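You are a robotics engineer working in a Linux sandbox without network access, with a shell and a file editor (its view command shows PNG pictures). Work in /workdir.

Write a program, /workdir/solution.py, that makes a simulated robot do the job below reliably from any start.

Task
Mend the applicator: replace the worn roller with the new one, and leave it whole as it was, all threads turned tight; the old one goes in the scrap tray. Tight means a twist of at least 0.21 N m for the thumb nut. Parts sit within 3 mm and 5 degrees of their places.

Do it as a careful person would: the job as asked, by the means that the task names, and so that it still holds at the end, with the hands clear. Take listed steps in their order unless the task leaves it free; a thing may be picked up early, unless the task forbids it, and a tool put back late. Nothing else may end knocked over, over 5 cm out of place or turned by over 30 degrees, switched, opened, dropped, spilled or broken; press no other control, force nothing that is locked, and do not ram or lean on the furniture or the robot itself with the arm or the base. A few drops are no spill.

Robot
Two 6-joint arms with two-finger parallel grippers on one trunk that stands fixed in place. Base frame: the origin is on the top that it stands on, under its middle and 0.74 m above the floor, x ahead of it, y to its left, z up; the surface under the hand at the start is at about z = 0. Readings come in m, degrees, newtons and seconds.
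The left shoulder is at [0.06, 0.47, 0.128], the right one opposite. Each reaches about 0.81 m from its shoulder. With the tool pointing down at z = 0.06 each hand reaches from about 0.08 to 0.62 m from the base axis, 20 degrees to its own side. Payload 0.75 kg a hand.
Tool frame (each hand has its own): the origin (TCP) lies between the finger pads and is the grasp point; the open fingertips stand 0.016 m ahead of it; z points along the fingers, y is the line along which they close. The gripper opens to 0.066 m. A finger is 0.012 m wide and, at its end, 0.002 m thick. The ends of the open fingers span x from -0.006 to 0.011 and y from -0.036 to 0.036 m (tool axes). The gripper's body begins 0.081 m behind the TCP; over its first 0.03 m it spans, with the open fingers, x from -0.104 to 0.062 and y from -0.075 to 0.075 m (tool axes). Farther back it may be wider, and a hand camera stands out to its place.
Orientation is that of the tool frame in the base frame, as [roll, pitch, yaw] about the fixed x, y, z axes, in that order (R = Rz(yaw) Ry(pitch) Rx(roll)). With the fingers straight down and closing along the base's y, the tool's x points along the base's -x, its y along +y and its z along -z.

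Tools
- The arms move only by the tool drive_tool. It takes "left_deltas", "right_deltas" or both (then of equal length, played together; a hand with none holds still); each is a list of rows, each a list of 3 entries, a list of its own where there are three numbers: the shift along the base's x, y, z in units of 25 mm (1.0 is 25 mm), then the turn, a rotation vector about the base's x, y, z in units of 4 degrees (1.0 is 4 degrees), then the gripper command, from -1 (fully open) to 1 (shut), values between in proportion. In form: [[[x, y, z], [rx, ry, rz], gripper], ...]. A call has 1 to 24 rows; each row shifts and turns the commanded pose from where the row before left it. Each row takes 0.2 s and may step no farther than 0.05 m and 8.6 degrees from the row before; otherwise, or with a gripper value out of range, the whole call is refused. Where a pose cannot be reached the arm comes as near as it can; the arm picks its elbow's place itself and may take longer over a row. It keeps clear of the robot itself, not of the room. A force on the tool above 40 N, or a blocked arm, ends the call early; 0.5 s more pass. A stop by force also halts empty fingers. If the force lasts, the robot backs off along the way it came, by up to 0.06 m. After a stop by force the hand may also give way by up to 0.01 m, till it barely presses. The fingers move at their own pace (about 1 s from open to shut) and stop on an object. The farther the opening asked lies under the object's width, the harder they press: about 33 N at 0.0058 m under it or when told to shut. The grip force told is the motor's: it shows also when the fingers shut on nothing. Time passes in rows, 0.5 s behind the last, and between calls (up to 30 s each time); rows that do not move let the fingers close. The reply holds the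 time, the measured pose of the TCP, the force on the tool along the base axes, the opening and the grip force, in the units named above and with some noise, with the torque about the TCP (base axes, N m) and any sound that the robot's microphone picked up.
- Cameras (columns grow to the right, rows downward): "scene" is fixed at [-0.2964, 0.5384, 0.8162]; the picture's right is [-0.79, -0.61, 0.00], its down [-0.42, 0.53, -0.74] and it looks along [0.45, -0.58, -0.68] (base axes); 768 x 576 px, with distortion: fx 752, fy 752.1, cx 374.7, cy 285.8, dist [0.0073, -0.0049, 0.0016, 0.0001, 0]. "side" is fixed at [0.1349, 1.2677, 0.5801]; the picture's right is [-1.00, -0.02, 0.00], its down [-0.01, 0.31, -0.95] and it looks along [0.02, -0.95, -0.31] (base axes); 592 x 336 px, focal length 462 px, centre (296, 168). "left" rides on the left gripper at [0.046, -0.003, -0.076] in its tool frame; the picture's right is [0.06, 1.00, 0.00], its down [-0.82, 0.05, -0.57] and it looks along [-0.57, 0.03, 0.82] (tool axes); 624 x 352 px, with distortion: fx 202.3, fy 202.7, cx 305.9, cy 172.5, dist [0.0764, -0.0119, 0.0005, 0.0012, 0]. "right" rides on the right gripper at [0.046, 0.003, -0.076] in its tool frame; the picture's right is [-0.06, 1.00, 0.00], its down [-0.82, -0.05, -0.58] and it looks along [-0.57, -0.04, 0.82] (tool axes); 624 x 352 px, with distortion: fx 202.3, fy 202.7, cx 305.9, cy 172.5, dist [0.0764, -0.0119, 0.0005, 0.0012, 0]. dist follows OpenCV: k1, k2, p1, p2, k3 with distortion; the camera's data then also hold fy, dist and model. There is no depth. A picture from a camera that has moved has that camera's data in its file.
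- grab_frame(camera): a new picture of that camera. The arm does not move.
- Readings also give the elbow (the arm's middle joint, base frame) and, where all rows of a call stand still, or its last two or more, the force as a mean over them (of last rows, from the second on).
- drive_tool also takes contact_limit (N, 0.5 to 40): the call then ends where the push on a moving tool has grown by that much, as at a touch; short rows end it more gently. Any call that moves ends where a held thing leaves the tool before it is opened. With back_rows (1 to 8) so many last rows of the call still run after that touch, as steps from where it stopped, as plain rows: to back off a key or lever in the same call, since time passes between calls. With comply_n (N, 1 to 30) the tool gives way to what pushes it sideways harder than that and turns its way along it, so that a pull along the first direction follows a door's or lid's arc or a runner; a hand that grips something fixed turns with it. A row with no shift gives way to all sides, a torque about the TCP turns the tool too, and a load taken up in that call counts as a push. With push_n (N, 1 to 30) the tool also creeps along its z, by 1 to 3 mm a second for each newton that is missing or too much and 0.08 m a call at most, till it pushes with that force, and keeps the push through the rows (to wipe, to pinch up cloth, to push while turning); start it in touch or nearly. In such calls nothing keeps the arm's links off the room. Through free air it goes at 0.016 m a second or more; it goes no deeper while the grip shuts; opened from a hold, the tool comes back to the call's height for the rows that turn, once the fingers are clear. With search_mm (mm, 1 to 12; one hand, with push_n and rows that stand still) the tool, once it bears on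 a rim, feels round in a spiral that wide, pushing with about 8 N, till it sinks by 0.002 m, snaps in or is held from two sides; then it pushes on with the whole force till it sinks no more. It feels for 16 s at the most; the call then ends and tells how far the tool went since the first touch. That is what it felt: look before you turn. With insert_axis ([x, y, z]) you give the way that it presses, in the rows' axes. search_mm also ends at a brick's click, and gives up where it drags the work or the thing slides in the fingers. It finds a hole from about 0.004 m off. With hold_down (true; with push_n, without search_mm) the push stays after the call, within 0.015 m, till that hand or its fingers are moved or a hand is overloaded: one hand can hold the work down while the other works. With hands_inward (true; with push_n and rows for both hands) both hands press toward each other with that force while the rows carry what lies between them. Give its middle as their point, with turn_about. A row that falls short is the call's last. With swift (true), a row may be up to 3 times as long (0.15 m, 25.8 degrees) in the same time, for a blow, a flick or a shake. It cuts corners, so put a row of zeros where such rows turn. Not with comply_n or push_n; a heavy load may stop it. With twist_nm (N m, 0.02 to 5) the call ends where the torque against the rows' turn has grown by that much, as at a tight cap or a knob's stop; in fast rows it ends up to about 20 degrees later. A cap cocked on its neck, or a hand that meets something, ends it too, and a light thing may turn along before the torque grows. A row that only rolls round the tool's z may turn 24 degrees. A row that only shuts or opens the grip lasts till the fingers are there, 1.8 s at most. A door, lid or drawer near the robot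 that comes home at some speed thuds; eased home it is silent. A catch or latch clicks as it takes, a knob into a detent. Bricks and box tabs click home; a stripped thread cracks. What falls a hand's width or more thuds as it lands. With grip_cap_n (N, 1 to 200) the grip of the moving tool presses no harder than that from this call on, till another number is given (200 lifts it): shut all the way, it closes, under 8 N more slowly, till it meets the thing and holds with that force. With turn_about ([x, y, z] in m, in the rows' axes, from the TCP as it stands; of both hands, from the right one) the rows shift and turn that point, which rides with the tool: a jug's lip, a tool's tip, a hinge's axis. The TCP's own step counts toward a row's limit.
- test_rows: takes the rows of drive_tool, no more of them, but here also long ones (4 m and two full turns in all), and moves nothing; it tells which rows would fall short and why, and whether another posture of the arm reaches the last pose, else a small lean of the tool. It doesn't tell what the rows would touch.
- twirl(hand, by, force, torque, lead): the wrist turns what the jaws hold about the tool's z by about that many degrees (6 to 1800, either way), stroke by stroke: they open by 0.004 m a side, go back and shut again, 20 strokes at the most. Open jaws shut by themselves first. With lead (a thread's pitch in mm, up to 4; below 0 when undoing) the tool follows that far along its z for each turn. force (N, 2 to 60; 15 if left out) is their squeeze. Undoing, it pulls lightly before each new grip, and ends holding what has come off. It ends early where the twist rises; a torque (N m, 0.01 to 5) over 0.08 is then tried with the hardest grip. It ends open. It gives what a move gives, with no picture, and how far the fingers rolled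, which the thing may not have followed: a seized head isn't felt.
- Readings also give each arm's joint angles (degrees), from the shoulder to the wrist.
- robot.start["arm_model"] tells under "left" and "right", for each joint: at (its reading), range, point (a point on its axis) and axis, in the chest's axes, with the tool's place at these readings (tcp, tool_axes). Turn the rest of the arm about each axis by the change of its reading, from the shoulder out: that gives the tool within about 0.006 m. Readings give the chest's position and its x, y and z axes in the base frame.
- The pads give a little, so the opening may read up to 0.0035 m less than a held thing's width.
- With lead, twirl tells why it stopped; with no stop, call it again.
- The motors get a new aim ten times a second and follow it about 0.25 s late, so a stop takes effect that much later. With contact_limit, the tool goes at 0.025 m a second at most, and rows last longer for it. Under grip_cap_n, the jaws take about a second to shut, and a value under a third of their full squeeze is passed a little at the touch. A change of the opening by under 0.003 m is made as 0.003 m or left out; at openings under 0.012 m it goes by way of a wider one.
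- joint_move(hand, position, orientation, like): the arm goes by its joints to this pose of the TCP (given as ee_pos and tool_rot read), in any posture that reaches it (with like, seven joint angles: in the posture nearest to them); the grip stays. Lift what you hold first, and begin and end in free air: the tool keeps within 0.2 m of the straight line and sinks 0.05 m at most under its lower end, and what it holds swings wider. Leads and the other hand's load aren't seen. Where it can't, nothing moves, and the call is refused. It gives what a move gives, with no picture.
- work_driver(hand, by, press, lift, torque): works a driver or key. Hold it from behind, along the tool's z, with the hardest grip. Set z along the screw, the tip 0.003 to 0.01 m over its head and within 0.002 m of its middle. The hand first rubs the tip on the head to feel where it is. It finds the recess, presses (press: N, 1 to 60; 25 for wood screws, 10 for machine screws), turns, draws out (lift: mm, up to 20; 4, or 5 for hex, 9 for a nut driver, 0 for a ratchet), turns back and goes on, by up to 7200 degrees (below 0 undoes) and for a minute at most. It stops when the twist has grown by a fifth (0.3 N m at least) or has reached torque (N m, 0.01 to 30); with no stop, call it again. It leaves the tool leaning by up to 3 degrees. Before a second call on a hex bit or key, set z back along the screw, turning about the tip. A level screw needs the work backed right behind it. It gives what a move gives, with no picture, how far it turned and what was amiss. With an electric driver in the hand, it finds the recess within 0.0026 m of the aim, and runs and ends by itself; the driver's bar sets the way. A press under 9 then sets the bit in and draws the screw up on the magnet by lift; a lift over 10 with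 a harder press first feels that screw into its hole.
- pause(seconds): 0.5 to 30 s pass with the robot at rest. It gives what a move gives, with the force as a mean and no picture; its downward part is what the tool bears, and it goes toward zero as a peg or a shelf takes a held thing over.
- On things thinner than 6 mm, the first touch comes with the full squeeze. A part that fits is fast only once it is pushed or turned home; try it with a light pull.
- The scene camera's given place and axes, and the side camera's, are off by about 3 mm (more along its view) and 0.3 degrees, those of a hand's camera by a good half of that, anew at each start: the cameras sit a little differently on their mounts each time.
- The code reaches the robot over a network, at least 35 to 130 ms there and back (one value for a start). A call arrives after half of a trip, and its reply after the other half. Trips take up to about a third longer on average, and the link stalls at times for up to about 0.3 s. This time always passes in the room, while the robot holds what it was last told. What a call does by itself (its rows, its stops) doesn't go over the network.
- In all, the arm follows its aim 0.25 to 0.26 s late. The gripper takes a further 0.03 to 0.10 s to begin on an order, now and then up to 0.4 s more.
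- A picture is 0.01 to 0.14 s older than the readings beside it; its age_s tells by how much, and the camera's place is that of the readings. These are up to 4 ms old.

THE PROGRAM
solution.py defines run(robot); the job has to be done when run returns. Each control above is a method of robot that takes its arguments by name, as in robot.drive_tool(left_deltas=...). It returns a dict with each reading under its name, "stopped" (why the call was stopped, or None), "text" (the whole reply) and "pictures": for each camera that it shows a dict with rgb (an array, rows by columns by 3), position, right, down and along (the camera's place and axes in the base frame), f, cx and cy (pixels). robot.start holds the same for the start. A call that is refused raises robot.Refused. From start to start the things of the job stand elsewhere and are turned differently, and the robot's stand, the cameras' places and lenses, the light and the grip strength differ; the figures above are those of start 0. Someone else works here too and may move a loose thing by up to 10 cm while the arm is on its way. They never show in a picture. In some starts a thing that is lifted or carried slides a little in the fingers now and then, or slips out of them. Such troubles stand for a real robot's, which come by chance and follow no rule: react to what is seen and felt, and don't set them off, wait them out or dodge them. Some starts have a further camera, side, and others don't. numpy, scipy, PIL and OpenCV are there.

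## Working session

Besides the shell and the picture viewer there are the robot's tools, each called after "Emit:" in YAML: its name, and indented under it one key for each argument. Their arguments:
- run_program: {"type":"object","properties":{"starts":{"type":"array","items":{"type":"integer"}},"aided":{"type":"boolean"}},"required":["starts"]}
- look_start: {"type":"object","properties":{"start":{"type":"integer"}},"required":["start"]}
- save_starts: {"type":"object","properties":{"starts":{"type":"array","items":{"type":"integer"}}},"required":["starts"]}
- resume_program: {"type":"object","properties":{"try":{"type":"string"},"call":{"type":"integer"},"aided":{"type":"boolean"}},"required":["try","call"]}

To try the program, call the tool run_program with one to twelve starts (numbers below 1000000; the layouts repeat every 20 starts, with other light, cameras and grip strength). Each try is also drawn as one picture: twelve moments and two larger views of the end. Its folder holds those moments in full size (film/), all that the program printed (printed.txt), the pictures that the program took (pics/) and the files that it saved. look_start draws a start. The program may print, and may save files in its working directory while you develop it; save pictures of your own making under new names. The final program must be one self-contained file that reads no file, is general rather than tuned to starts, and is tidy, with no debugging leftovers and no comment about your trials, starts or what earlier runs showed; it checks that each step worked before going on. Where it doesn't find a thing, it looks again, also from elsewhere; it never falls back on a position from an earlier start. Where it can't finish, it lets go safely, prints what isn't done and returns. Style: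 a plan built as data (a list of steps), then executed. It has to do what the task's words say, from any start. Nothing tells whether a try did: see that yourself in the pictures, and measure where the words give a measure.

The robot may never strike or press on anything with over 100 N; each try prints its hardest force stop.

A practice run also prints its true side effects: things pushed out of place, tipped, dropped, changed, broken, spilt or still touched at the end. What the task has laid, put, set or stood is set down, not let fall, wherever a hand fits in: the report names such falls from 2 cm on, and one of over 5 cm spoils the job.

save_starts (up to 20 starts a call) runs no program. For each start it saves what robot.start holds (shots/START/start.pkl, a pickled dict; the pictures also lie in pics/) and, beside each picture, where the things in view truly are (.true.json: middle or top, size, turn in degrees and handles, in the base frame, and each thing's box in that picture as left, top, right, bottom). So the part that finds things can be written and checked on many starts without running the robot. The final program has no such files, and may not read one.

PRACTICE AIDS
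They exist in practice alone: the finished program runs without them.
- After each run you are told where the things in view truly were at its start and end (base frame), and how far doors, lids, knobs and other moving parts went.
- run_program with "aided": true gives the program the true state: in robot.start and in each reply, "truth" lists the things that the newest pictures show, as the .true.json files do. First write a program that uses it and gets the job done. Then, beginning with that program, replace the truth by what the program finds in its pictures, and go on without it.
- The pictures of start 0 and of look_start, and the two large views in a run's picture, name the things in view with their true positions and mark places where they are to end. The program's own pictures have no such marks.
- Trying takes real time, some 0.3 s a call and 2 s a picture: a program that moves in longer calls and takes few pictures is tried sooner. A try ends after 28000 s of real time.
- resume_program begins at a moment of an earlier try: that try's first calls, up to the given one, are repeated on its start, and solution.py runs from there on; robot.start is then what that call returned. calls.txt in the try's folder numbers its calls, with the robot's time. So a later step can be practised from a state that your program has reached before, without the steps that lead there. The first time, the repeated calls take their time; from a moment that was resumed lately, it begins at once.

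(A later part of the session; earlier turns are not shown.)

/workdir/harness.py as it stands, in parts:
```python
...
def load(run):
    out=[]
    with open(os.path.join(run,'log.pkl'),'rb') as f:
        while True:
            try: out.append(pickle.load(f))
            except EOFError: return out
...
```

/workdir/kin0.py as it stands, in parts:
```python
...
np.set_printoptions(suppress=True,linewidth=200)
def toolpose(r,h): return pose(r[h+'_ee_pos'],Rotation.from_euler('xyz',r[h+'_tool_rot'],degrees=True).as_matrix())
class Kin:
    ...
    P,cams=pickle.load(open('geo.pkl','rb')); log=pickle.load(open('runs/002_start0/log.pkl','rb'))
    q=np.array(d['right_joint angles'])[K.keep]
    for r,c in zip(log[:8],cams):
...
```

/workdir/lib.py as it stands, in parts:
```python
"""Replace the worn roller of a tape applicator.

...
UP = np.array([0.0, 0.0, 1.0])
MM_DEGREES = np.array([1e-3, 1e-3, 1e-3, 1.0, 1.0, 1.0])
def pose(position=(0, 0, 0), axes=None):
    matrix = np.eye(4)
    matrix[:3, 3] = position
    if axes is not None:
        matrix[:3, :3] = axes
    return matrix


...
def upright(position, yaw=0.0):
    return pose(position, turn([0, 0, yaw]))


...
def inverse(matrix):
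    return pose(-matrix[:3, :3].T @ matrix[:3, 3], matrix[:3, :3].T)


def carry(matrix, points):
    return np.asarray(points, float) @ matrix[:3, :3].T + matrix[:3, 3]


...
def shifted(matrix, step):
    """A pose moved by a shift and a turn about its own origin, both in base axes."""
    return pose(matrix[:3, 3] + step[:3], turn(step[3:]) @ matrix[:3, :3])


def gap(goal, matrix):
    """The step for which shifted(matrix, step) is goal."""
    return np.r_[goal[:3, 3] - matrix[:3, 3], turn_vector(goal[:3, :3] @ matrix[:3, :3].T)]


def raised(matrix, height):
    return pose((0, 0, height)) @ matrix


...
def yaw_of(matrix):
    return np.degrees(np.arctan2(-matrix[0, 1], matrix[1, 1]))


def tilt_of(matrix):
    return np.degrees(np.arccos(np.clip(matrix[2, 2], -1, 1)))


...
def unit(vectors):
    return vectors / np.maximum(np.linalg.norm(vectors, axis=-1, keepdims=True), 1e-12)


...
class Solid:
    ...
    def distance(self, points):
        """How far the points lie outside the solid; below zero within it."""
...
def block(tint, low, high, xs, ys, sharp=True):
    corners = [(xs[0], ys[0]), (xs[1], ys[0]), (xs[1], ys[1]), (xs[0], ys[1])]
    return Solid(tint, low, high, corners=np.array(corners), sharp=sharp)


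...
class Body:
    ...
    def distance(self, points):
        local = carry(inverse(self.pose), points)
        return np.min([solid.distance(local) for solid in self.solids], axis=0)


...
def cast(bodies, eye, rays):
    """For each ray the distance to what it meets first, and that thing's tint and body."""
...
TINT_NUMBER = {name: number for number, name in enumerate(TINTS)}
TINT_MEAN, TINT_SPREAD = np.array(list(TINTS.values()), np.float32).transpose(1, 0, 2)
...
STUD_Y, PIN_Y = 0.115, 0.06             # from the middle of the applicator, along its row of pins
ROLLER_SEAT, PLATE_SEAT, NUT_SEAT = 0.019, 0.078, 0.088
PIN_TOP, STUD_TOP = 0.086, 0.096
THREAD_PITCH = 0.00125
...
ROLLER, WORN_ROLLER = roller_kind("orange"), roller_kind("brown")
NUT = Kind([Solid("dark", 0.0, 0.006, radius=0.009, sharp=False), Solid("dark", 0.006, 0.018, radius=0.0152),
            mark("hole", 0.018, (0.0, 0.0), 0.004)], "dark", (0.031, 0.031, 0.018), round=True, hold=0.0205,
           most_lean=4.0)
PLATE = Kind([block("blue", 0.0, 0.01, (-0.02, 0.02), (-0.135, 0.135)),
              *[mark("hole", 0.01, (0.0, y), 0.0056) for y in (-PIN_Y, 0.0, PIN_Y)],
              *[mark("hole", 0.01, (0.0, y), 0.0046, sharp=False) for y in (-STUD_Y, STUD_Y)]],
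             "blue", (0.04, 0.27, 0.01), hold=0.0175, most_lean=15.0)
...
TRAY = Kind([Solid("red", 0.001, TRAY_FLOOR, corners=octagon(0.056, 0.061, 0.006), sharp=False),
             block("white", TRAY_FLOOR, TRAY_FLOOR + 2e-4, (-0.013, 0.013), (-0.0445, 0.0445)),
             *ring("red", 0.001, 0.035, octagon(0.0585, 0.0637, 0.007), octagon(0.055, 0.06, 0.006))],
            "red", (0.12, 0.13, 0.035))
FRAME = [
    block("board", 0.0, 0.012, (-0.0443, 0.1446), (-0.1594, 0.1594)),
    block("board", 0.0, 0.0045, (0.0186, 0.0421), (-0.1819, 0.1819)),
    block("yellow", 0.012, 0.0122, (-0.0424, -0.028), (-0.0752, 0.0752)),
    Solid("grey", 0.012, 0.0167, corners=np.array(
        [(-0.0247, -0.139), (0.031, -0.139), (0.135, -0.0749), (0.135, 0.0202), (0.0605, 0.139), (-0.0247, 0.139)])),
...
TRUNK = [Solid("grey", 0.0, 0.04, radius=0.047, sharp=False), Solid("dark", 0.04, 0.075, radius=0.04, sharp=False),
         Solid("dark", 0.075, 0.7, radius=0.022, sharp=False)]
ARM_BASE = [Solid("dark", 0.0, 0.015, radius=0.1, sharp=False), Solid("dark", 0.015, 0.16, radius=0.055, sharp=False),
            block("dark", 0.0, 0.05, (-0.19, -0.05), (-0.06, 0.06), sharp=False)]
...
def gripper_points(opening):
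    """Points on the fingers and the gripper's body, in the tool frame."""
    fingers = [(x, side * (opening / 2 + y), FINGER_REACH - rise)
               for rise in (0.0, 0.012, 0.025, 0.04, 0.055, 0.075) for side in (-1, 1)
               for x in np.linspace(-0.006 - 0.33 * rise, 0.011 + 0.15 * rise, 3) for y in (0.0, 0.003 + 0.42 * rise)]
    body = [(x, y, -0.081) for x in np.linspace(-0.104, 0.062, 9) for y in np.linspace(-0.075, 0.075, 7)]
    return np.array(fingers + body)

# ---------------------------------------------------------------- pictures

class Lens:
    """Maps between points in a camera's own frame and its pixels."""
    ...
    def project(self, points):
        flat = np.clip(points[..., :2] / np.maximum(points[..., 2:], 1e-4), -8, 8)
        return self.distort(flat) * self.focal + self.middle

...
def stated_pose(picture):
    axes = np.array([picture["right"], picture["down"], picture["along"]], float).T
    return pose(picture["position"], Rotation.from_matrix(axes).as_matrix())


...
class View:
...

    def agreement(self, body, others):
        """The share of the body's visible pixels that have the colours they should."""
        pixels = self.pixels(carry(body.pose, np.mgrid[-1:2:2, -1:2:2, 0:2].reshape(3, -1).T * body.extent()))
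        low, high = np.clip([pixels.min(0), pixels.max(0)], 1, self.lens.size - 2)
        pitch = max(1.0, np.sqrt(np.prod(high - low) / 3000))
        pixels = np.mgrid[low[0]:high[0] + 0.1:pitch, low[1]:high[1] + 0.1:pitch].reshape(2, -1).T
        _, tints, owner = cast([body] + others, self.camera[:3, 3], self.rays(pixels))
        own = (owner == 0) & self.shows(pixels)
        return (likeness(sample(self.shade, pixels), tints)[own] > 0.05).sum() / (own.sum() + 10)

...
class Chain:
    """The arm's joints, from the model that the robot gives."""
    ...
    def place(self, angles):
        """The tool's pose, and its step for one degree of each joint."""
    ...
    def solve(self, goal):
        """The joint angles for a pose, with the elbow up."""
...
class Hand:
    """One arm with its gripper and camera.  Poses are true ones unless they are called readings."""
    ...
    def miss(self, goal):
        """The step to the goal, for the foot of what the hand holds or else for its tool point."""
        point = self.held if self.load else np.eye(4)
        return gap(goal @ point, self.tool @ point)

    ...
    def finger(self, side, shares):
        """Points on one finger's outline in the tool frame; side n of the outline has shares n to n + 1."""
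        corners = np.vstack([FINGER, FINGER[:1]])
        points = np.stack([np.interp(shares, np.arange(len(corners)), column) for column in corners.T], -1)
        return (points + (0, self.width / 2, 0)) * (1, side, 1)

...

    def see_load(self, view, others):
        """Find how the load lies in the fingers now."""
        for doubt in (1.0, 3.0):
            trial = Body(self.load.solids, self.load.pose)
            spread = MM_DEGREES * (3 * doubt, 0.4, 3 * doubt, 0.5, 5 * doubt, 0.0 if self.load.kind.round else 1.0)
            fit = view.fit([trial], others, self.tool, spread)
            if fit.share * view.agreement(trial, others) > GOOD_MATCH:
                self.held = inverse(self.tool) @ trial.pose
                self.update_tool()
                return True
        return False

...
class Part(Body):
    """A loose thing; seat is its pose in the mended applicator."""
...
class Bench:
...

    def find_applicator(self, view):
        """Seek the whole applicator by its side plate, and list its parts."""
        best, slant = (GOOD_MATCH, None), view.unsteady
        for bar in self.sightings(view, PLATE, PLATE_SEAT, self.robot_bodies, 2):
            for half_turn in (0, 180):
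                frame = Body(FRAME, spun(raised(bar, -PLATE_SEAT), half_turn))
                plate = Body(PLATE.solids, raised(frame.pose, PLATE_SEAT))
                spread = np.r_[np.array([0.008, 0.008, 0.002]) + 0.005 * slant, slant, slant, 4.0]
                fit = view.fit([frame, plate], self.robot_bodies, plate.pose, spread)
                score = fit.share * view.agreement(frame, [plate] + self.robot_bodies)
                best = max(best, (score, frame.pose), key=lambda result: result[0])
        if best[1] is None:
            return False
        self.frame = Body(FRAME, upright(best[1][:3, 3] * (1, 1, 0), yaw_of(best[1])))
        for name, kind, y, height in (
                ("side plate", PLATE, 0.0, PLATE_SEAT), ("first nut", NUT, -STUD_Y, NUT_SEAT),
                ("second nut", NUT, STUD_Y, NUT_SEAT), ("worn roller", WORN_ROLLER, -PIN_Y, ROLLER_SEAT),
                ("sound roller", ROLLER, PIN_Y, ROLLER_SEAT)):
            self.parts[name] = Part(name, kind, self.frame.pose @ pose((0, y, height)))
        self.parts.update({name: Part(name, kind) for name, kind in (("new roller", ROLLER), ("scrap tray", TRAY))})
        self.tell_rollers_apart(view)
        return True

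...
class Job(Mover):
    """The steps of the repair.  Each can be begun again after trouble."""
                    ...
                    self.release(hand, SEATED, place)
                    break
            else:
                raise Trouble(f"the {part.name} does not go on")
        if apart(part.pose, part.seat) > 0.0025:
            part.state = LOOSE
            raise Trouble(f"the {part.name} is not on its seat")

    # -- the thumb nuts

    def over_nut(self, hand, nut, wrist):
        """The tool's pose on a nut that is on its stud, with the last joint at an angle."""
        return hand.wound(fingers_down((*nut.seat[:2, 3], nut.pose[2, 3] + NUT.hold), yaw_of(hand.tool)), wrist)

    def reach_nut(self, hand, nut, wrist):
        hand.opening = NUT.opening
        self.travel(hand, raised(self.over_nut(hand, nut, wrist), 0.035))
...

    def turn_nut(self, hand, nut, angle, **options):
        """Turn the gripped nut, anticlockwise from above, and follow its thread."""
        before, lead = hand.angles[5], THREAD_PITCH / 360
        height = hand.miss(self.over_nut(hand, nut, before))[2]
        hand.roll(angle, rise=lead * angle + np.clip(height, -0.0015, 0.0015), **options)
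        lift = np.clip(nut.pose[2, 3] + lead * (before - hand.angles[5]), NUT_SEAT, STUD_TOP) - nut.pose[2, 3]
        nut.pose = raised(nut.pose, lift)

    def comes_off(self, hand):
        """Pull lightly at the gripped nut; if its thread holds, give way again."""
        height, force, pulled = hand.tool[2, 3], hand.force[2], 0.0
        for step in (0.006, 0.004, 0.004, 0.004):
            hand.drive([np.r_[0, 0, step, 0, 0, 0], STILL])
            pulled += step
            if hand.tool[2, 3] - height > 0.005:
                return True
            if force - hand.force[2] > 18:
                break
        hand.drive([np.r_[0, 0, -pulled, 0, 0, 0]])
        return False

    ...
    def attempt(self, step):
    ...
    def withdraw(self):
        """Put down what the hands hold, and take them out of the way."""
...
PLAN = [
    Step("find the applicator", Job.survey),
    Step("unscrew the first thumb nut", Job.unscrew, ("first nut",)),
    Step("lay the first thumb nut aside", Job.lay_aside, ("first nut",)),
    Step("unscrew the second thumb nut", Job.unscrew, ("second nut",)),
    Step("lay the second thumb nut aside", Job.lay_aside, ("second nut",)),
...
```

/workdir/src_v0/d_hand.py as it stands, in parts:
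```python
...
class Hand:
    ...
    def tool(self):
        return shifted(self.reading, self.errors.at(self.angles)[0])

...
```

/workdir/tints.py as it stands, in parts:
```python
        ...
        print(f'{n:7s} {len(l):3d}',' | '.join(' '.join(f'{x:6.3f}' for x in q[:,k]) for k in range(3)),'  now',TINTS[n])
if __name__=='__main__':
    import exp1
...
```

```bash
cd /workdir && cat > dev.py <<'E'
"""dev only: runs lib's plan with logging, truth comparison and checkpoints."""
import pickle, sys, time, traceback, numpy as np
import lib, harness
from lib import *
np.set_printoptions(suppress=True,linewidth=220,precision=1)
R=None; JOB=None; VERB=1
def mm(x):
    x=np.asarray(x,float); return (x*1e3).round(1) if len(x)<6 else (x/MM_DEGREES).round(2)
def say(*a): print(f"[{R.n} {R.last.get('clock',0)}]",*a,flush=True)
NAMES={'first nut':'thumb nut','second nut':'thumb nut','new roller':'roller','sound roller':'roller'}
SHIFT=[np.zeros(3)]
def truth(part):
    t=R.truth
    if not t: return ''
    t=t['things'] if isinstance(t,dict) else t
    c=[x for x in t if 'centre' in x and x['name']==NAMES.get(part.name,part.name)]
    if not c or part.pose is None: return ''
    mid=carry(part.pose,(0,0,part.kind.size[2]/2))-SHIFT[0]
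    x=min(c,key=lambda x:np.linalg.norm(mid-x['centre']))
    return f"| bel-true {mm(mid-x['centre'])} tilt {tilt_of(part.pose):.1f}/{x['tilt']}"+(f" yaw {yaw_of(part.pose):.2f}/{x['yaw']}" if not part.kind.round else f" yaw {x['yaw']}")
def wrap_(cls,name,after=None,before=None):
    f=getattr(cls,name)
    if hasattr(f,'orig'): return
    def g(self,*a,**k):
        b=before(self,*a,**k) if before else None
        r=f(self,*a,**k)
        if after: after(self,r,b,*a,**k)
        return r
    g.orig=f; setattr(cls,name,g)
LAST={}
def hs(h): return f"{h.side[0]} tool {mm(h.tool[:3,3])} yaw {yaw_of(h.tool):.0f} lean {180-tilt_of(h.tool):.1f} q6 {h.angles[5]:.0f} lag {mm(gap(h.command,h.reading)[:3])} w {h.width} F {h.force} T {h.twist}"
def patch():
    wrap_(View,'fit',lambda s,r,b,*a,**k:LAST.update(fit=r))
    wrap_(View,'agreement',lambda s,r,b,*a,**k:LAST.update(ag=r))
    fs=lambda:f"{LAST['fit'].edges} {LAST['fit'].share:.2f}"
    wrap_(Hand,'sight',lambda s,r,b,*a:say('  sight',s.side[0],r,fs(),'jump',mm(gap(s.tool,b))),lambda s,*a:s.tool)
    wrap_(Hand,'see_load',lambda s,r,b,*a:say('  load',r,fs(),f"ag {LAST['ag']:.2f}",'foot',mm(s.held[:3,3]),'axis',(s.held[:2,2]*57.3).round(1),'d',mm(gap(s.held,b)),truth(s.load)),lambda s,*a:s.held)
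    wrap_(Bench,'confirm',lambda s,r,b,v,p:say('  confirm',p.name,r,fs(),f"ag {LAST['ag']:.2f}",'at',mm(p.pose[:3,3]),'d',mm(gap(p.pose,b)),truth(p)),lambda s,v,p:p.pose)
    wrap_(Bench,'hunt',lambda s,r,b,v,p:say('  hunt',p.name,r,*((mm(p.pose[:3,3]),truth(p)) if r else ())))
    wrap_(Bench,'is_bare',lambda s,r,b,v,k,p:say('  bare',r,mm(p[:3,3]),round(yaw_of(p))))
    def found(s,r,b,v):
        if r and R.truth:
            t=R.truth['things'] if isinstance(R.truth,dict) else R.truth
            x=[x for x in t if x['name']=='side plate']
            if x: SHIFT[0]=np.r_[s.frame.pose[:2,3]-x[0]['centre'][:2],0]
        say('  applicator',r,*((mm(s.frame.pose[:3,3]),round(yaw_of(s.frame.pose),2),'shift',mm(SHIFT[0])) if r else ()))
    wrap_(Bench,'find_applicator',found)
    wrap_(Hand,'creep',lambda s,r,b,g,**k:say('  creep',r,R.n-b,'miss',mm(s.miss(g)),hs(s)),lambda s,*a,**k:R.n)
    wrap_(Hand,'align',lambda s,r,b,g,*a,**k:R.n>b and VERB>0 and say('  align',R.n-b,'miss',mm(s.miss(g))),lambda s,*a,**k:R.n)
    wrap_(Hand,'take',lambda s,r,b,p:say('  take',p.name,'foot',mm(s.held[:3,3]),'axis',(s.held[:2,2]*57.3).round(1),hs(s)))
    wrap_(Mover,'travel',lambda s,r,b,h,g:say(' travel','miss',mm(gap(g,h.tool)),hs(h)))
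    wrap_(Job,'turn_nut',lambda s,r,b,h,n,*a,**k:say('  turn',f"nut z {n.pose[2,3]*1e3:.1f}",hs(h),'STOP' if h.stopped else ''))
    wrap_(Job,'comes_off',lambda s,r,b,h:say('  pull',r,R.n-b,hs(h)),lambda s,h:R.n)
    def nip(s,r,b,h,n):
        say('  nip',r,[R.log[i].get(h.side+'_wrist_torque')[2] for i in range(b,R.n+1)],hs(h))
    wrap_(Job,'nip_up',nip,lambda s,*a:R.n)
    wrap_(Mover,'recover',None,lambda s:say(' recover'))
    def drove(s,r,b,steps,**k):
        if VERB>1: say('    drive',len(steps),mm(np.sum(steps,0)),k or '',hs(s))
    wrap_(Hand,'drive',drove)
class Proxy(harness.Proxy):
    def save(s,e):
        s.__dict__.setdefault('log',{})[s.n]={k:v for k,v in e[2].items() if k!='pictures'} if isinstance(e[2],dict) else {}
        if isinstance(e[2],dict):
            x=[l for l in e[2]['text'].split('\n') if 'sound' in l.lower() or 'heard' in l.lower()]
            if s.n and (x or (e[2].get('stopped') and 'torque grew' not in e[2]['stopped'])): print(f"[{s.n}] !!",e[2].get('stopped'),x,flush=True)
        if s.f:
            pickle.dump((s.n,)+e,s.f); s.f.flush()
def checkpoint(job,i):
    job.robot=None
    for h in job.hands: h.robot=None
    pickle.dump((job,i,R.n,SHIFT[0]),open(f'ck{i}.pkl','wb'))
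    job.robot=R
    for h in job.hands: h.robot=R
def restore(path):
    job,i,n,SHIFT[0]=pickle.load(open(path,'rb')); R.n=n; job.robot=R
    for h in job.hands: h.robot=R
    kinds={'first nut':NUT,'second nut':NUT,'side plate':PLATE,'worn roller':WORN_ROLLER,'sound roller':ROLLER,'new roller':ROLLER,'scrap tray':TRAY}
    for p in job.bench.parts.values(): p.kind=kinds[p.name]; p.solids=p.kind.solids
    if job.bench.frame: job.bench.frame.solids=FRAME
    return job,i
def run(robot,ck=None,last=99,verb=1,save=True,hook=None):
    global R,JOB,VERB
    VERB=verb; R=Proxy(robot); patch(); t0=time.process_time()
    job,first=restore(ck) if ck else (Job(R),0); JOB=job
    try:
        for i,step in list(enumerate(PLAN))[first:last+1]:
            if save: checkpoint(job,i)
            say(f'=== {i} {step.what} (cpu {time.process_time()-t0:.0f})')
            if hook: hook(job,i)
            if not job.attempt(step):
                say('GAVE UP'); job.withdraw(); return False
        if save: checkpoint(job,i+1)
        say('DONE'); return True
    except Exception:
        traceback.print_exc(file=sys.stdout); return False
def log(run):
    return {e[0]:e[1:] for e in harness.load(run)}
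E
cat > fake.py <<'E'
"""dev only: crude stand-in robot (no physics) for logic tests."""
import pickle, json, glob, sys, os, numpy as np, cv2
from lib import *
import lib
T_=TINT_MEAN.astype(float); tot=3.15*np.exp(T_[:,0]); S=tot-.15; G=(S+2*T_[:,2]*tot)/3; RB=S-G
COL=np.c_[(RB+T_[:,1]*tot)/2,G,(RB-T_[:,1]*tot)/2]*[170,160,130]
class Refused(Exception): pass
class Fake:
    Refused=Refused
    def __init__(s,n,drop=None):
        s.s0=pickle.load(open(f'/workdir/shots/{n}/start.pkl','rb')); s.t=0; s.drop=drop
        T=[x for f in glob.glob(f'/workdir/shots/{n}/pics/*.true.json') for x in json.load(open(f))['things'] if 'centre' in x]
        get=lambda name:[x for x in T if x['name']==name and (name!='roller' or x['centre'][2]<.04)]
        W=pose((*get('side plate')[0]['centre'][:2],0)); s.frame=Body(FRAME,W)
        tr=get('scrap tray'); tr=upright((*tr[0]['centre'][:2],0),tr[0]['yaw']+90) if tr else pose((.2,.215,0))
        s.parts=[Part('side plate',PLATE,W@pose((0,0,PLATE_SEAT))),Part('thumb nut',NUT,W@pose((0,-STUD_Y,NUT_SEAT))),Part('thumb nut',NUT,W@pose((0,STUD_Y,NUT_SEAT))),
          Part('worn roller',WORN_ROLLER,W@pose((0,-PIN_Y,ROLLER_SEAT))),Part('roller',ROLLER,W@pose((0,PIN_Y,ROLLER_SEAT))),Part('roller',ROLLER,pose((*get('roller')[0]['centre'][:2],0))),Part('scrap tray',TRAY,tr)]
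        for p in s.parts: p.turns=-15. if p.kind is NUT else None
        s.fixed=[Body(TRUNK,pose())]+[Body(ARM_BASE,pose((.06,y,0))) for y in(.47,-.47)]+[Body([block('brown',0,.2,(0,.2),(-.6,.6))],pose((.41,0,0)))]
        s.h={}
        for side in('left','right'):
            h=s.h[side]=type('H',(),{})(); h.chain=Chain(s.s0,side); h.w=.066; h.load=None; h.T=0; h.F=0
            h.read=h.cmd=pose(s.s0[side+'_ee_pos'],Rotation.from_euler('xyz',s.s0[side+'_tool_rot'],degrees=True).as_matrix())
            h.mount=inverse(h.read)@stated_pose(s.s0['pictures'][side]); h.off=np.random.default_rng(n).normal(size=6)*[1,.5,.5,1.5,1.5,1.5]
        s.start=dict(s.s0,**s.reply(('left','right')))
    def true(s,h): return h.chain.place(h.chain.solve(h.read)+h.off)[0]
    def render(s,cam):
        pic=dict(s.s0['pictures'][cam]); L=Lens(pic); h=s.h.get(cam)
        C=s.true(h)@h.mount if h else stated_pose(pic)
        px=np.mgrid[0:L.size[0],0:L.size[1]].transpose(2,1,0).reshape(-1,2)
        key='rays'+cam
        if key not in s.__dict__: s.__dict__[key]=L.rays(px)
        rays=s.__dict__[key]@C[:3,:3].T
        d,t,o=cast([s.frame]+s.parts+s.fixed,C[:3,3],rays); sp=C[:3,3]+rays*d[:,None]
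        t[(o<0)&((sp[:,0]<-.15)|(d>3))]=TINT_NUMBER['dark']
        im=COL[t].reshape(L.size[1],L.size[0],3).astype(np.float32)
        if h:
            h.width=h.w
            for side in(-1,1): cv2.fillPoly(im,[np.rint(16*L.project(carry(inverse(h.mount),Hand.finger(h,side,np.arange(0,6,.125))))).astype(np.int32)],COL[TINT_NUMBER['dark']].tolist(),shift=4)
        pic['rgb']=np.clip(cv2.GaussianBlur(im,(0,0),.7)+np.random.normal(0,1.5,im.shape),0,255).astype(np.uint8); return pic
    def reply(s,cams=(),stopped=None):
        r=dict(stopped=stopped,text='',clock=round(s.t,1),pictures={c:s.render(c) for c in cams})
        if len(cams)==2: r['pictures']['scene']=s.s0['pictures']['scene']
        r['truth']=[dict(name=p.name,centre=carry(p.pose,(0,0,p.kind.size[2]/2)),yaw=round(yaw_of(p.pose),1),tilt=round(tilt_of(p.pose),1)) for p in s.parts]
        for k,h in s.h.items():
            q=np.insert(h.chain.solve(h.read),2,0)
            r.update({k+'_ee_pos':h.read[:3,3],k+'_tool_rot':Rotation.from_matrix(h.read[:3,:3]).as_euler('xyz',degrees=True),k+'_joint angles':q,k+'_width':round(h.w,4),k+'_force':[0,0,round(h.F,1)],k+'_wrist_torque':[0,0,round(h.T,2)]})
        return r
    def grab_frame(s,camera): return s.reply((camera,))
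    def joint_move(s,hand,position,orientation,like):
        h=s.h[hand]; h.read=h.cmd=pose(position,Rotation.from_euler('xyz',orientation,degrees=True).as_matrix()); s.t+=3; return s.reply()
    def drive_tool(s,left_deltas=None,right_deltas=None,twist_nm=None,push_n=None):
        side='left' if left_deltas else 'right'; h=s.h[side]; rows=left_deltas or right_deltas; s.t+=.6; stopped=None
        assert 0<len(rows)<=24
        for sh,tu,g in rows:
            st=np.r_[np.array(sh)*.025,np.array(tu)*4]; s.t+=.2; roll=abs(unit(st[3:])@h.cmd[:3,2])>.999
            assert np.linalg.norm(st[:3])<=.05 and np.linalg.norm(st[3:])<=(24 if roll else 8.6) and abs(g)<=1,st
            want=(1-g)*.033; T=s.true(h)
            if h.load and want>h.w: h.load=None; s.t+=.5
            if not h.load:
                h.w=want
                for p in s.parts[:-1]:
                    c=carry(inverse(T)@p.pose,(0,0,p.kind.hold))
                    if want<p.kind.size[0] and np.linalg.norm(c)<.012:
                        h.load=p; h.w=p.kind.size[0]-.002; s.t+=.8
                        if p.turns is None: p.pose=pose(-c[1]*T[:3,1])@p.pose
                        h.held=inverse(T)@p.pose
            q0=h.chain.solve(h.read); h.cmd=h.read=shifted(h.cmd,st); h.F=h.T=0; q=h.chain.solve(h.read); p=h.load
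            if abs(q[5]-q0[5])>60 or abs(q[5])>175.5 or q[2]<5: print('!! FAKE joint trouble',q0.round(),q.round())
            if p and p.kind is NUT and p.turns is None and push_n and abs(p.pose[2,3]-STUD_TOP)<.003: p.turns=2180.; p.pose=pose((*s.frame.pose[:2,3]+(0,np.sign(p.pose[1,3]+.15)*STUD_Y),0))
            if p and p.turns is not None:
                p.turns+=q0[5]-q[5]; p.pose=pose((*p.pose[:2,3],NUT_SEAT+max(p.turns,0)/360*THREAD_PITCH)); h.T=max(0,-p.turns*.022)*(q[5]>q0[5])
                dz=s.true(h)[2,3]-(p.pose[2,3]-h.held[2,3]*-1)
                dz=(s.true(h)@h.held)[2,3]-p.pose[2,3]
                if p.turns>2180.5: p.turns=None; h.held=inverse(s.true(h))@p.pose
                elif dz>.002: h.read=raised(h.read,.002-dz); h.F=-3600*(dz-.002)
                if twist_nm and h.T>twist_nm: stopped='the torque grew'; p.turns=-6; h.T=.13; break
            elif p:
                p.pose=s.true(h)@h.held
                if p.pose[2,3]<0 and tilt_of(p.pose)<20: h.read=raised(h.read,-p.pose[2,3]); p.pose=s.true(h)@h.held
                if s.drop and s.drop(s,h,p): h.load=None; h.w=0; stopped='the thing left the tool'; break
            pts=carry(s.true(h),gripper_points(h.w))
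            for b in [s.frame]+s.parts+s.fixed:
                if b is not p and b.distance(pts).min()<-.003: print('!! FAKE touch',getattr(b,'name','fixed'),side,(s.true(h)[:3,3]*1e3).round(),round(b.distance(pts).min()*1e3))
        if push_n or stopped: h.cmd=h.read
        return s.reply(stopped=stopped)
if __name__=='__main__':
    import dev
    os.makedirs('/tmp/f',exist_ok=True); os.chdir('/tmp/f')
    for n in sys.argv[1:]: dev.run(Fake(int(n)),save=False)
E
time python3 fake.py 0 2>&1 | cut -c1-210 | head -150
```

```text
[0 0] === 0 find the applicator (cpu 0)
[3 6]   applicator True [ 180. -150.    0.] -0.01 shift [-0.  0.  0.]
[3 6]   hunt new roller True [332. 112.   0.] | bel-true [ 0. -0.  0.] tilt 0.0/0.0 yaw -0.0
[3 6]   hunt scrap tray True [200. 215.   0.] | bel-true [ 0. -0.  0.] tilt 0.0/0.0 yaw 0.04/-0.0
[3 6] === 1 unscrew the first thumb nut (cpu 7)
[4 10.2]  travel miss [-0. -0.  0.  0.  0. -0.] r tool [ 180.  -265.   143.5] yaw -105 lean 0.0 q6 165 lag [0. 0. 0.] w 0.053 F [0. 0. 0.] T 0.0
[5 10.2]   sight r True 224 1.00 jump [ 0.1  4.5 -8.6  0.6 -0.1 -0.5]
[7 11.0]   sight r True 206 1.00 jump [-0.  -0.1 -0.1  0.  -0.  -0. ]
[7 11.0]   confirm first nut True 76 1.00 ag 0.95 at [ 179.9 -265.    88. ] d [-0. -0.  0. -0.  0. -0.] | bel-true [-0. -0.  0.] tilt 0.0/0.0 yaw -0.0
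[11 14.2]   creep True 4 miss [0. 0. 0. 0. 0. 0.] r tool [ 179.9 -265.   108.5] yaw -106 lean 0.0 q6 165 lag [0. 0. 0.] w 0.053 F [0. 0. 0.] T 0.0
[12 14.2]   sight r True 178 1.00 jump [ 0.1  0.1 -0.1  0.  -0.  -0. ]
[14 19.2]   turn nut z 89.2 r tool [ 180.1 -264.9  109.8] yaw -136 lean 0.0 q6 -165 lag [0. 0. 0.] w 0.029 F [0. 0. 0.] T 0.0 
[18 28.9]   turn nut z 90.3 r tool [ 180.1 -264.8  110.9] yaw -136 lean 0.0 q6 -165 lag [0. 0. 0.] w 0.029 F [0. 0. 0.] T 0.0 
[22 38.6]   turn nut z 91.5 r tool [ 180.1 -264.8  112.1] yaw -136 lean 0.0 q6 -165 lag [0. 0. 0.] w 0.029 F [0. 0. 0.] T 0.0 
[26 48.3]   turn nut z 92.6 r tool [ 180.1 -264.8  113.2] yaw -136 lean 0.0 q6 -165 lag [0. 0. 0.] w 0.029 F [0. 0. 0.] T 0.0 
[30 58.0]   turn nut z 93.7 r tool [ 180.1 -264.8  114.3] yaw -136 lean 0.0 q6 -165 lag [0. 0. 0.] w 0.029 F [0. 0. 0.] T 0.0 
[33 60.8]   pull False 3 r tool [ 180.1 -264.8  114.3] yaw -136 lean 0.0 q6 -165 lag [0. 0. 0.] w 0.029 F [0. 0. 0.] T 0.0
[37 70.5]   turn nut z 94.9 r tool [ 180.1 -264.8  115.5] yaw -136 lean 0.0 q6 -165 lag [0. 0. 0.] w 0.029 F [0. 0. 0.] T 0.0 
[40 73.3]   pull False 3 r tool [ 180.1 -264.8  115.5] yaw -136 lean 0.0 q6 -165 lag [0. 0. 0.] w 0.029 F [0. 0. 0.] T 0.0
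[44 83.0]   turn nut z 96.0 r tool [ 180.1 -264.8  116.6] yaw -136 lean 0.0 q6 -165 lag [0. 0. 0.] w 0.029 F [0. 0. 0.] T 0.0 
[45 84.0]   pull True 1 r tool [ 180.1 -264.8  122.6] yaw -136 lean 0.0 q6 -165 lag [0. 0. 0.] w 0.029 F [0. 0. 0.] T 0.0
[45 84.0]   take first nut foot [-0.   0.  20.6] axis [ 0. -0.] r tool [ 180.1 -264.8  122.6] yaw -136 lean 0.0 q6 -165 lag [0. 0. 0.] w 0.029 F [0. 0. 0.] T 0.0
[45 84.0] === 2 lay the first thumb nut aside (cpu 13)
[46 89.2]  travel miss [-0. -0. -0.  0.  0.  0.] r tool [  80.  -312.    95.6] yaw 89 lean 0.0 q6 -7 lag [0. 0. 0.] w 0.029 F [0. 0. 0.] T 0.0
[47 89.2]   sight r True 378 0.95 jump [ 0.6 -5.8 -0.5 -0.   0.   0. ]
[47 89.2]   load True 64 1.00 ag 0.99 foot [-4.8 -1.5 20.5] axis [0.5 0.3] d [-4.8 -1.5 -0.1  0.3 -0.5 -0. ] | bel-true [-0.1 -0.   0.1] tilt 0.5/0.1 yaw -40.7
[47 89.2]   bare True [  80. -312.    0.] -135
[57 97.6]   creep False 9 miss [ 0.   0.  -2.1 -0.   0.   0. ] r tool [  78.6 -316.6   20.6] yaw 89 lean 0.6 q6 -7 lag [  0.    0.  -14.1] w 0.029 F [0. 0. 0.] T 0.0
[60 99.9]   sight r True 349 0.98 jump [-0.1  0.3 -0.1  0.  -0.  -0. ]
[60 99.9]   confirm first nut True 84 1.00 ag 0.99 at [  80.2 -311.6   -0.1] d [ 0.2  0.4 -0.1 -0.   0.  -0. ] | bel-true [0.1 0.  0. ] tilt 0.0/0.6 yaw -40.7
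[60 99.9] === 3 unscrew the second thumb nut (cpu 18)
[62 106.9]  travel miss [-0.  0. -0.  0.  0.  0.] r tool [180.  -35.  143.5] yaw -92 lean 0.0 q6 165 lag [0. 0. 0.] w 0.053 F [0. 0. 0.] T 0.0
[63 106.9]   sight r True 602 1.00 jump [ 5.   0.1  1.1  0.1 -0.  -0. ]
[65 107.7]   sight r True 600 1.00 jump [-0.1  0.1 -0.1 -0.  -0.   0. ]
[65 107.7]   confirm second nut True 87 1.00 ag 0.93 at [179.9 -34.9  87.9] d [-0.1  0.  -0.1  0.   0.   0. ] | bel-true [-0.   0.  -0.1] tilt 0.0/0.0 yaw -0.0
[69 110.9]   creep True 4 miss [0. 0. 0. 0. 0. 0.] r tool [180.  -35.  108.3] yaw -91 lean 0.0 q6 165 lag [0. 0. 0.] w 0.053 F [0. 0. 0.] T 0.0
[70 110.9]   sight r True 586 1.00 jump [ 0.1 -0.   0.1  0.   0.  -0. ]
[72 115.9]   turn nut z 89.0 r tool [180.8 -35.6 109.5] yaw -121 lean 0.1 q6 -165 lag [0. 0. 0.] w 0.029 F [0. 0. 0.] T 0.0 
[76 125.6]   turn nut z 90.2 r tool [180.8 -35.6 110.7] yaw -121 lean 0.1 q6 -165 lag [0. 0. 0.] w 0.029 F [0. 0. 0.] T 0.0 
[80 135.3]   turn nut z 91.3 r tool [180.8 -35.6 111.8] yaw -121 lean 0.1 q6 -165 lag [0. 0. 0.] w 0.029 F [0. 0. 0.] T 0.0 
[84 145.0]   turn nut z 92.5 r tool [180.8 -35.6 113. ] yaw -121 lean 0.1 q6 -165 lag [0. 0. 0.] w 0.029 F [0. 0. 0.] T 0.0 
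[88 154.7]   turn nut z 93.6 r tool [180.8 -35.6 114.1] yaw -121 lean 0.1 q6 -165 lag [0. 0. 0.] w 0.029 F [0. 0. 0.] T 0.0 
[91 157.5]   pull False 3 r tool [180.8 -35.6 114.1] yaw -121 lean 0.1 q6 -165 lag [0. 0. 0.] w 0.029 F [0. 0. 0.] T 0.0
[95 167.2]   turn nut z 94.7 r tool [180.8 -35.6 115.3] yaw -121 lean 0.1 q6 -165 lag [0. 0. 0.] w 0.029 F [0. 0. 0.] T 0.0 
[98 170.0]   pull False 3 r tool [180.8 -35.6 115.3] yaw -121 lean 0.1 q6 -165 lag [0. 0. 0.] w 0.029 F [0. 0. 0.] T 0.0
[102 179.7]   turn nut z 95.9 r tool [180.8 -35.6 116.4] yaw -121 lean 0.1 q6 -165 lag [0. 0. 0.] w 0.029 F [0. 0. 0.] T 0.0 
[103 180.7]   pull True 1 r tool [180.8 -35.6 122.4] yaw -121 lean 0.1 q6 -165 lag [0. 0. 0.] w 0.029 F [0. 0. 0.] T 0.0
[103 180.7]   take second nut foot [ 0.   0.  20.5] axis [-0.1 -0. ] r tool [180.8 -35.6 122.4] yaw -121 lean 0.1 q6 -165 lag [0. 0. 0.] w 0.029 F [0. 0. 0.] T 0.0
[103 180.7] === 4 lay the second thumb nut aside (cpu 25)
!! FAKE touch fixed right [ 333. -372.  103.] -16
[105 188.1]  travel miss [-0.  0.  0.  0.  0.  0.] r tool [ 332.  -372.    95.5] yaw 29 lean 0.1 q6 -10 lag [ 0.  0. -0.] w 0.029 F [0. 0. 0.] T 0.0
[106 188.1]   sight r True 81 1.00 jump [-1.2 -1.6 -0.2 -0.2  0.3  0.1]
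[106 188.1]   load True 47 0.73 ag 0.98 foot [-5.  -1.4 21.1] axis [-0.5  0.3] d [-5.1 -1.4  0.6  0.3  0.4  0. ] | bel-true [ 0.3  0.5 -0.8] tilt 0.8/0.2 yaw -115.7
!! FAKE touch fixed right [ 329. -372.  103.] -15
[107 188.9]   bare True [ 332. -372.    0.] 150
!! FAKE touch fixed right [ 329. -372.   85.] -33
!! FAKE touch fixed right [ 329. -372.   67.] -46
!! FAKE touch fixed right [ 329. -372.   48.] -46
!! FAKE touch fixed right [ 329. -372.   39.] -46
!! FAKE touch fixed right [ 329. -372.   29.] -46
!! FAKE touch fixed right [ 329. -372.   28.] -46
!! FAKE touch fixed right [ 329. -372.   28.] -46
!! FAKE touch fixed right [ 329. -372.   28.] -46
!! FAKE touch fixed right [ 329. -372.   28.] -46
!! FAKE touch fixed right [ 329. -372.   28.] -46
!! FAKE touch fixed right [ 329. -372.   28.] -46
!! FAKE touch fixed right [ 329. -372.   28.] -46
[117 197.3]   creep False 9 miss [ 0.  -0.  -1.2  0.   0.   0. ] r tool [ 326.8 -373.4   20.3] yaw 29 lean 0.6 q6 -10 lag [ 0.   0.  -8.8] w 0.029 F [0. 0. 0.] T 0.0
!! FAKE touch fixed right [ 329. -372.   19.] -46
!! FAKE touch fixed right [ 329. -372.   38.] -46
!! FAKE touch fixed right [ 329. -372.   57.] -46
[120 199.6]   sight r False 42 1.00 jump [0. 0. 0. 0. 0. 0.]
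[120 199.6]   confirm second nut True 82 1.00 ag 0.99 at [ 332.  -372.5   -0.1] d [-0.  -0.5 -0.1  0.   0.   0. ] | bel-true [ 0.1 -0.  -0.1] tilt 0.0/0.6 yaw -115.8
[120 199.6] === 5 lift the side plate off and lay it aside (cpu 29)
!! FAKE touch fixed right [ 329. -372.   81.] -37
!! FAKE touch fixed right [ 329. -372.  105.] -13
[121 203.2]  travel miss [0. 0. 0. 0. 0. 0.] r tool [ 180. -150.  129.] yaw 90 lean 0.0 q6 -21 lag [0. 0. 0.] w 0.062 F [0. 0. 0.] T 0.0
[122 203.2]   sight r True 557 1.00 jump [-0.  -0.8  0.1 -0.1 -0.  -0. ]
[122 203.2]   confirm side plate True 275 1.00 ag 0.99 at [ 180.  -149.9   78. ] d [-0.   0.   0.1 -0.   0.  -0. ] | bel-true [-0.  0.  0.] tilt 0.0/0.0 yaw -0.02/-0.0
[126 206.4]   creep True 3 miss [ 0.  0. -0.  0.  0.  0.] r tool [ 179.9 -150.    95.6] yaw 90 lean 0.0 q6 -21 lag [0. 0. 0.] w 0.062 F [0. 0. 0.] T 0.0
[127 206.4]   sight r True 667 1.00 jump [-0.  0. -0. -0. -0.  0.]
[127 206.4]   confirm side plate True 347 1.00 ag 0.97 at [ 180.  -150.    78.1] d [-0. -0.  0.  0. -0.  0.] | bel-true [-0.  -0.   0.1] tilt 0.0/0.0 yaw -0.01/-0.0
[128 208.0]   take side plate foot [ 0.   0.  17.5] axis [ 0. -0.] r tool [ 179.9 -149.9   95.6] yaw 90 lean 0.0 q6 -21 lag [0. 0. 0.] w 0.038 F [0. 0. 0.] T 0.0
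[131 210.4]   creep True 3 miss [-0.  -0.   0.9 -0.  -0.  -0. ] r tool [ 180.  -149.9  120.6] yaw 90 lean 0.0 q6 -21 lag [0. 0. 0.] w 0.038 F [0. 0. 0.] T 0.0
[132 212.8]  travel miss [-0.  0. -0.  0.  0.  0.] r tool [  44.  -192.    92.5] yaw 75 lean 0.0 q6 18 lag [0. 0. 0.] w 0.038 F [0. 0. 0.] T 0.0
[133 212.8]   sight r True 225 1.00 jump [-0.3 -0.1  0.  -0.   0.1  0. ]
[133 212.8]   load True 308 1.00 ag 0.98 foot [-0.   0.4 17.5] axis [0. 0.] d [-0.1  0.4  0.1  0.  -0.  -0. ] | bel-true [-0.  0.  0.] tilt 0.0/0.1 yaw -15.00/-15.0
[133 212.8]   bare True [  44. -192.    0.] -15
[143 221.2]   creep False 9 miss [ 0.   0.  -1.9 -0.   0.   0. ] r tool [  44.4 -192.1   17.5] yaw 75 lean 0.0 q6 17 lag [  0.    0.  -13.1] w 0.038 F [0. 0. 0.] T 0.0
[146 223.5]   sight r True 290 1.00 jump [ 0.  0.  0. -0.  0.  0.]
[146 223.5]   confirm side plate True 303 1.00 ag 0.98 at [  44.  -192.1   -0. ] d [ 0.  -0.1 -0.  -0.   0.   0. ] | bel-true [-0.  0.  0.] tilt 0.0/0.1 yaw -14.99/-15.0
[146 223.5] === 6 make sure which roller is the worn one (cpu 37)
[147 226.3]  travel miss [0. 0. 0. 0. 0. 0.] r tool [ 180. -210.  149.] yaw 90 lean 0.0 q6 -25 lag [0. 0. 0.] w 0.062 F [0. 0. 0.] T 0.0
[148 226.3]   sight r True 577 0.99 jump [ 0.1  0.   0.1  0.  -0.   0. ]
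[148 226.3]   confirm worn roller True 105 1.00 ag 0.95 at [ 179.9 -209.9   18.9] d [-0.   0.  -0.1  0.   0.  -0. ] | bel-true [-0.   0.  -0.1] tilt 0.0/0.0 yaw -0.0
[148 226.3] === 7 put the worn roller in the scrap tray (cpu 39)
[149 228.3]  travel miss [ 0.  0. -0.  0.  0.  0.] r tool [ 179.9 -209.9  115.9] yaw 60 lean 0.0 q6 5 lag [0. 0. 0.] w 0.064 F [0. 0. 0.] T 0.0
[150 228.3]   sight r True 634 1.00 jump [-0.2 -0.  -0.1 -0.   0.  -0. ]
[150 228.3]   confirm worn roller True 135 1.00 ag 0.95 at [ 180.  -209.9   19. ] d [ 0.   0.   0.1  0.   0.  -0. ] | bel-true [ 0.  0. -0.] tilt 0.0/0.0 yaw -0.0
[155 232.3]   creep True 4 miss [ 0.   0.  -0.7  0.   0.   0. ] r tool [ 180.  -210.    63.7] yaw 60 lean 0.0 q6 5 lag [0. 0. 0.] w 0.064 F [0. 0. 0.] T 0.0
[156 232.3]   sight r True 656 1.00 jump [ 0.1  0.1  0.   0.  -0.  -0. ]
[156 232.3]   confirm worn roller True 183 1.00 ag 0.97 at [ 180.  -209.9   19. ] d [ 0. -0.  0. -0. -0.  0.] | bel-true [ 0.  0. -0.] tilt 0.0/0.0 yaw -0.0
[157 233.9]   take worn roller foot [ 0.1 -0.  44.7] axis [-0.  0.] r tool [ 180.1 -209.9   63.7] yaw 60 lean 0.0 q6 5 lag [0. 0. 0.] w 0.04 F [0. 0. 0.] T 0.0
[165 240.3]   creep True 8 miss [-0.  -0.   0.7 -0.   0.  -0. ] r tool [ 180.1 -209.9  138. ] yaw 60 lean 0.0 q6 5 lag [0. 0. 0.] w 0.04 F [0. 0. 0.] T 0.0
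[166 243.7]  travel miss [ 0.  0.  0.  0. -0.  0.] r tool [152.   72.  119.7] yaw 75 lean 0.0 q6 5 lag [0. 0. 0.] w 0.04 F [0. 0. 0.] T 0.0
[167 243.7]   sight r True 99 1.00 jump [ 0.1 -0.3 -0.1 -0.1  0.  -0. ]
[167 243.7]   load True 153 1.00 ag 0.97 foot [ 0.   0.3 44.8] axis [-0. -0.] d [-0.   0.3  0.  -0.   0.   0. ] | bel-true [ 0.1  0.  -0.1] tilt 0.1/0.1 yaw 15.0
[167 243.7]   bare True [152.  72.  -0.] 15
[177 252.1]   creep False 9 miss [ 0.   0.  -1.9 -0.   0.   0. ] r tool [152.3  71.9  44.6] yaw 75 lean 0.0 q6 5 lag [  0.    0.  -12.5] w 0.04 F [0. 0. 0.] T 0.0
[180 254.6]   sight r True 81 1.00 jump [-0.  -0.   0.1  0.   0.  -0. ]
[180 254.6]   confirm worn roller True 161 1.00 ag 0.98 at [152.   71.9  -0.1] d [-0.  -0.1 -0.1 -0.  -0.   0. ] | bel-true [ 0.   0.  -0.1] tilt 0.0/0.0 yaw 15.0
[181 259.2]  travel miss [ 0. -0. -0.  0. -0.  0.] r tool [ 249.9 -361.9  250. ] yaw -0 lean 0.0 q6 29 lag [0. 0. 0.] w 0.064 F [0. 0. 0.] T 0.0
[182 262.8]  travel miss [-0.  0. -0.  0.  0. -0.] l tool [152.   72.   96.9] yaw -75 lean 0.0 q6 2 lag [0. 0. 0.] w 0.064 F [0. 0. 0.] T 0.0
[183 262.8]   sight l True 624 1.00 jump [-1.2 -1.3 -1.  -0.5 -0.   0.5]
[183 262.8]   confirm worn roller True 155 1.00 ag 0.98 at [151.9  72.    0. ] d [-0.1  0.   0.1  0.  -0.  -0. ] | bel-true [-0.   0.1  0. ] tilt 0.0/0.0 yaw 15.0
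[188 266.8]   creep True 4 miss [-0.  -0.  -0.7 -0.   0.  -0. ] l tool [151.9  72.   44.7] yaw -75 lean 0.0 q6 1 lag [0. 0. 0.] w 0.064 F [0. 0. 0.] T 0.0
[189 266.8]   sight l True 407 1.00 jump [ 0.   0.1 -0.  -0.   0.   0. ]
[189 266.8]   confirm worn roller True 215 1.00 ag 0.98 at [151.9  71.9  -0. ] d [-0.  -0.1 -0.  -0.  -0.  -0. ] | bel-true [-0. -0. -0.] tilt 0.0/0.0 yaw 15.0
[190 268.4]   take worn roller foot [-0.1  0.  44.7] axis [-0. -0.] l tool [151.9  72.1  44.7] yaw -75 lean 0.0 q6 1 lag [ 0.  0. -0.] w 0.04 F [0. 0. 0.] T 0.0
[192 270.0]   creep True 2 miss [ 0.  0. -0. -0. -0.  0.] l tool [151.9  72.   52.7] yaw -75 lean 0.0 q6 1 lag [ 0.  0. -0.] w 0.04 F [0. 0. 0.] T 0.0
[193 273.2]  travel miss [-0. -0.  0. -0.  0. -0.] l tool [199.9 215.1 123.7] yaw -30 lean 0.0 q6 31 lag [0. 0. 0.] w 0.04 F [0. 0. 0.] T 0.0
[194 273.2]   sight l False 35 1.00 jump [0. 0. 0. 0. 0. 0.]
[194 273.2]   load True 156 1.00 ag 0.98 foot [-0.1  0.  44.8] axis [-0.1 -0.1] d [ 0.   0.   0.  -0.1  0.1 -0. ] | bel-true [-0.   0.2  0.3] tilt 0.1/0.0 yaw 60.0
[194 273.2]   confirm scrap tray True 150 1.00 ag 0.98 at [200.  215.3   0.4] d [-0.   0.3  0.4 -0.   0.1 -0.1] | bel-true [0.  0.2 0.4] tilt 0.0/0.0 yaw -0.04/-0.0
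[198 277.0]   creep True 3 miss [ 0.  -0.  -0.1 -0.   0.  -0. ] l tool [199.8 215.4  46.9] yaw -30 lean 0.1 q6 31 lag [0. 0. 0.] w 0.04 F [0. 0. 0.] T 0.0
[201 279.5]   sight l False 35 1.00 jump [0. 0. 0. 0. 0. 0.]
[201 279.5]   confirm worn roller True 131 1.00 ag 0.94 at [200.  215.4   2.3] d [-0.   0.1 -1.7 -0.  -0.1  0. ] | bel-true [0.  0.1 0.4] tilt 0.1/0.0 yaw 60.0
[201 279.5] === 8 slide the new roller onto the free pin (cpu 57)
[202 282.3]  travel miss [-0. -0.  0. -0. -0. -0.] l tool [250.1 361.9 250. ] yaw 0 lean 0.0 q6 29 lag [0. 0. 0.] w 0.064 F [0. 0. 0.] T 0.0
[204 289.7]  travel miss [-0.  0.  0.  0.  0.  0.] r tool [331.5 111.5  98.9] yaw -135 lean 20.0 q6 -158 lag [0. 0. 0.] w 0.064 F [0. 0. 0.] T 0.0
[205 289.7]   sight r True 181 0.87 jump [ 1.7  2.   1.6  0.3 -0.2  0. ]
[205 289.7]   confirm new roller True 98 1.00 ag 0.93 at [331.8 111.9   0.6] d [-0.2 -0.1  0.6 -0.   0.   0. ] | bel-true [-0.2 -0.2  0.6] tilt 0.0/0.0 yaw -0.0
[210 293.7]   creep True 4 miss [ 0.   0.  -0.7 -0.  -0.   0. ] r tool [331.2 111.4  47.2] yaw -135 lean 20.0 q6 -156 lag [0. 0. 0.] w 0.064 F [0. 0. 0.] T 0.0
[211 293.7]   sight r True 93 0.93 jump [ 0.   0.1 -0.6 -0.1  0.   0. ]
[211 293.7]   confirm new roller True 134 1.00 ag 0.94 at [331.6 111.8   0.2] d [-0.2 -0.1 -0.3  0.  -0.   0. ] | bel-true [-0.4 -0.3  0.2] tilt 0.0/0.0 yaw -0.0
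[212 295.3]   take new roller foot [-15.4  -0.   43.7] axis [19.5  0. ] r tool [331.2 111.5  46.6] yaw -135 lean 19.9 q6 -156 lag [0. 0. 0.] w 0.04 F [0. 0. 0.] T 0.0
[214 296.9]   creep True 2 miss [-0.  -0.  -0.1 -0.   0.  -0. ] r tool [331.3 111.5  54.6] yaw -135 lean 19.9 q6 -156 lag [0. 0. 0.] w 0.04 F [0. 0. 0.] T 0.0
[215 302.3]  travel miss [ 0.  0. -0.  0.  0.  0.] r tool [ 180.1 -209.5  152.3] yaw 75 lean 19.9 q6 -8 lag [0. 0. 0.] w 0.04 F [0. 0. 0.] T 0.0
[216 302.3]   sight r True 495 0.99 jump [-0.5 -1.7  0.4 -0.1  0.  -0. ]
[216 302.3]   load True 103 1.00 ag 0.94 foot [-15.2   0.3  43.8] axis [19.3  0.1] d [0.2 0.3 0.1 0.1 0.2 0. ] | bel-true [0.  0.3 0. ] tilt 0.3/0.2 yaw -150.0
[219 304.7]   creep True 3 miss [ 0.  -0.1 -0.4  0.1 -0.   0. ] r tool [ 180.4 -209.5  135.7] yaw 75 lean 19.8 q6 -8 lag [0. 0. 0.] w 0.04 F [0. 0. 0.] T 0.0
[220 304.7]   sight r True 484 1.00 jump [-0.  -0.2 -0.   0.  -0.   0. ]
[220 304.7]   load True 103 1.00 ag 0.94 foot [-15.1   0.3  43.8] axis [19.2  0.1] d [ 0.1  0.  -0.   0.   0.1  0. ] | bel-true [0.  0.1 0. ] tilt 0.2/0.0 yaw -150.0
[230 312.7]   creep True 10 miss [-0. -0.  0.  0.  0.  0.] r tool [ 180.4 -209.6   63.3] yaw 75 lean 19.6 q6 -7 lag [0. 0. 0.] w 0.04 F [0. 0. 0.] T 0.0
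[233 315.2]   sight r True 722 0.97 jump [-0.  -0.1  0.  -0.   0.  -0. ]
[233 315.2]   confirm new roller True 79 1.00 ag 0.92 at [ 179.8 -210.3   16.9] d [-0.1 -0.4 -2.1  0.  -0.   0. ] | bel-true [ 0.   0.1 -0. ] tilt 0.0/0.2 yaw -150.0
[233 315.2] === 9 put the side plate back (cpu 67)
[234 318.0]  travel miss [0. 0. 0. 0. 0. 0.] r tool [  44.  -192.1   51. ] yaw 75 lean 0.0 q6 18 lag [0. 0. 0.] w 0.062 F [0. 0. 0.] T 0.0
[235 318.0]   sight r True 312 0.97 jump [-0.1  0.3 -0.1  0.   0.   0. ]
[235 318.0]   confirm side plate True 277 1.00 ag 0.98 at [  44. -192.   -0.] d [ 0.   0.1 -0.  -0.   0.  -0. ] | bel-true [0.  0.1 0. ] tilt 0.0/0.1 yaw -15.01/-15.0
real	1m5.855s
user	1m38.074s
sys	0m2.328s
```

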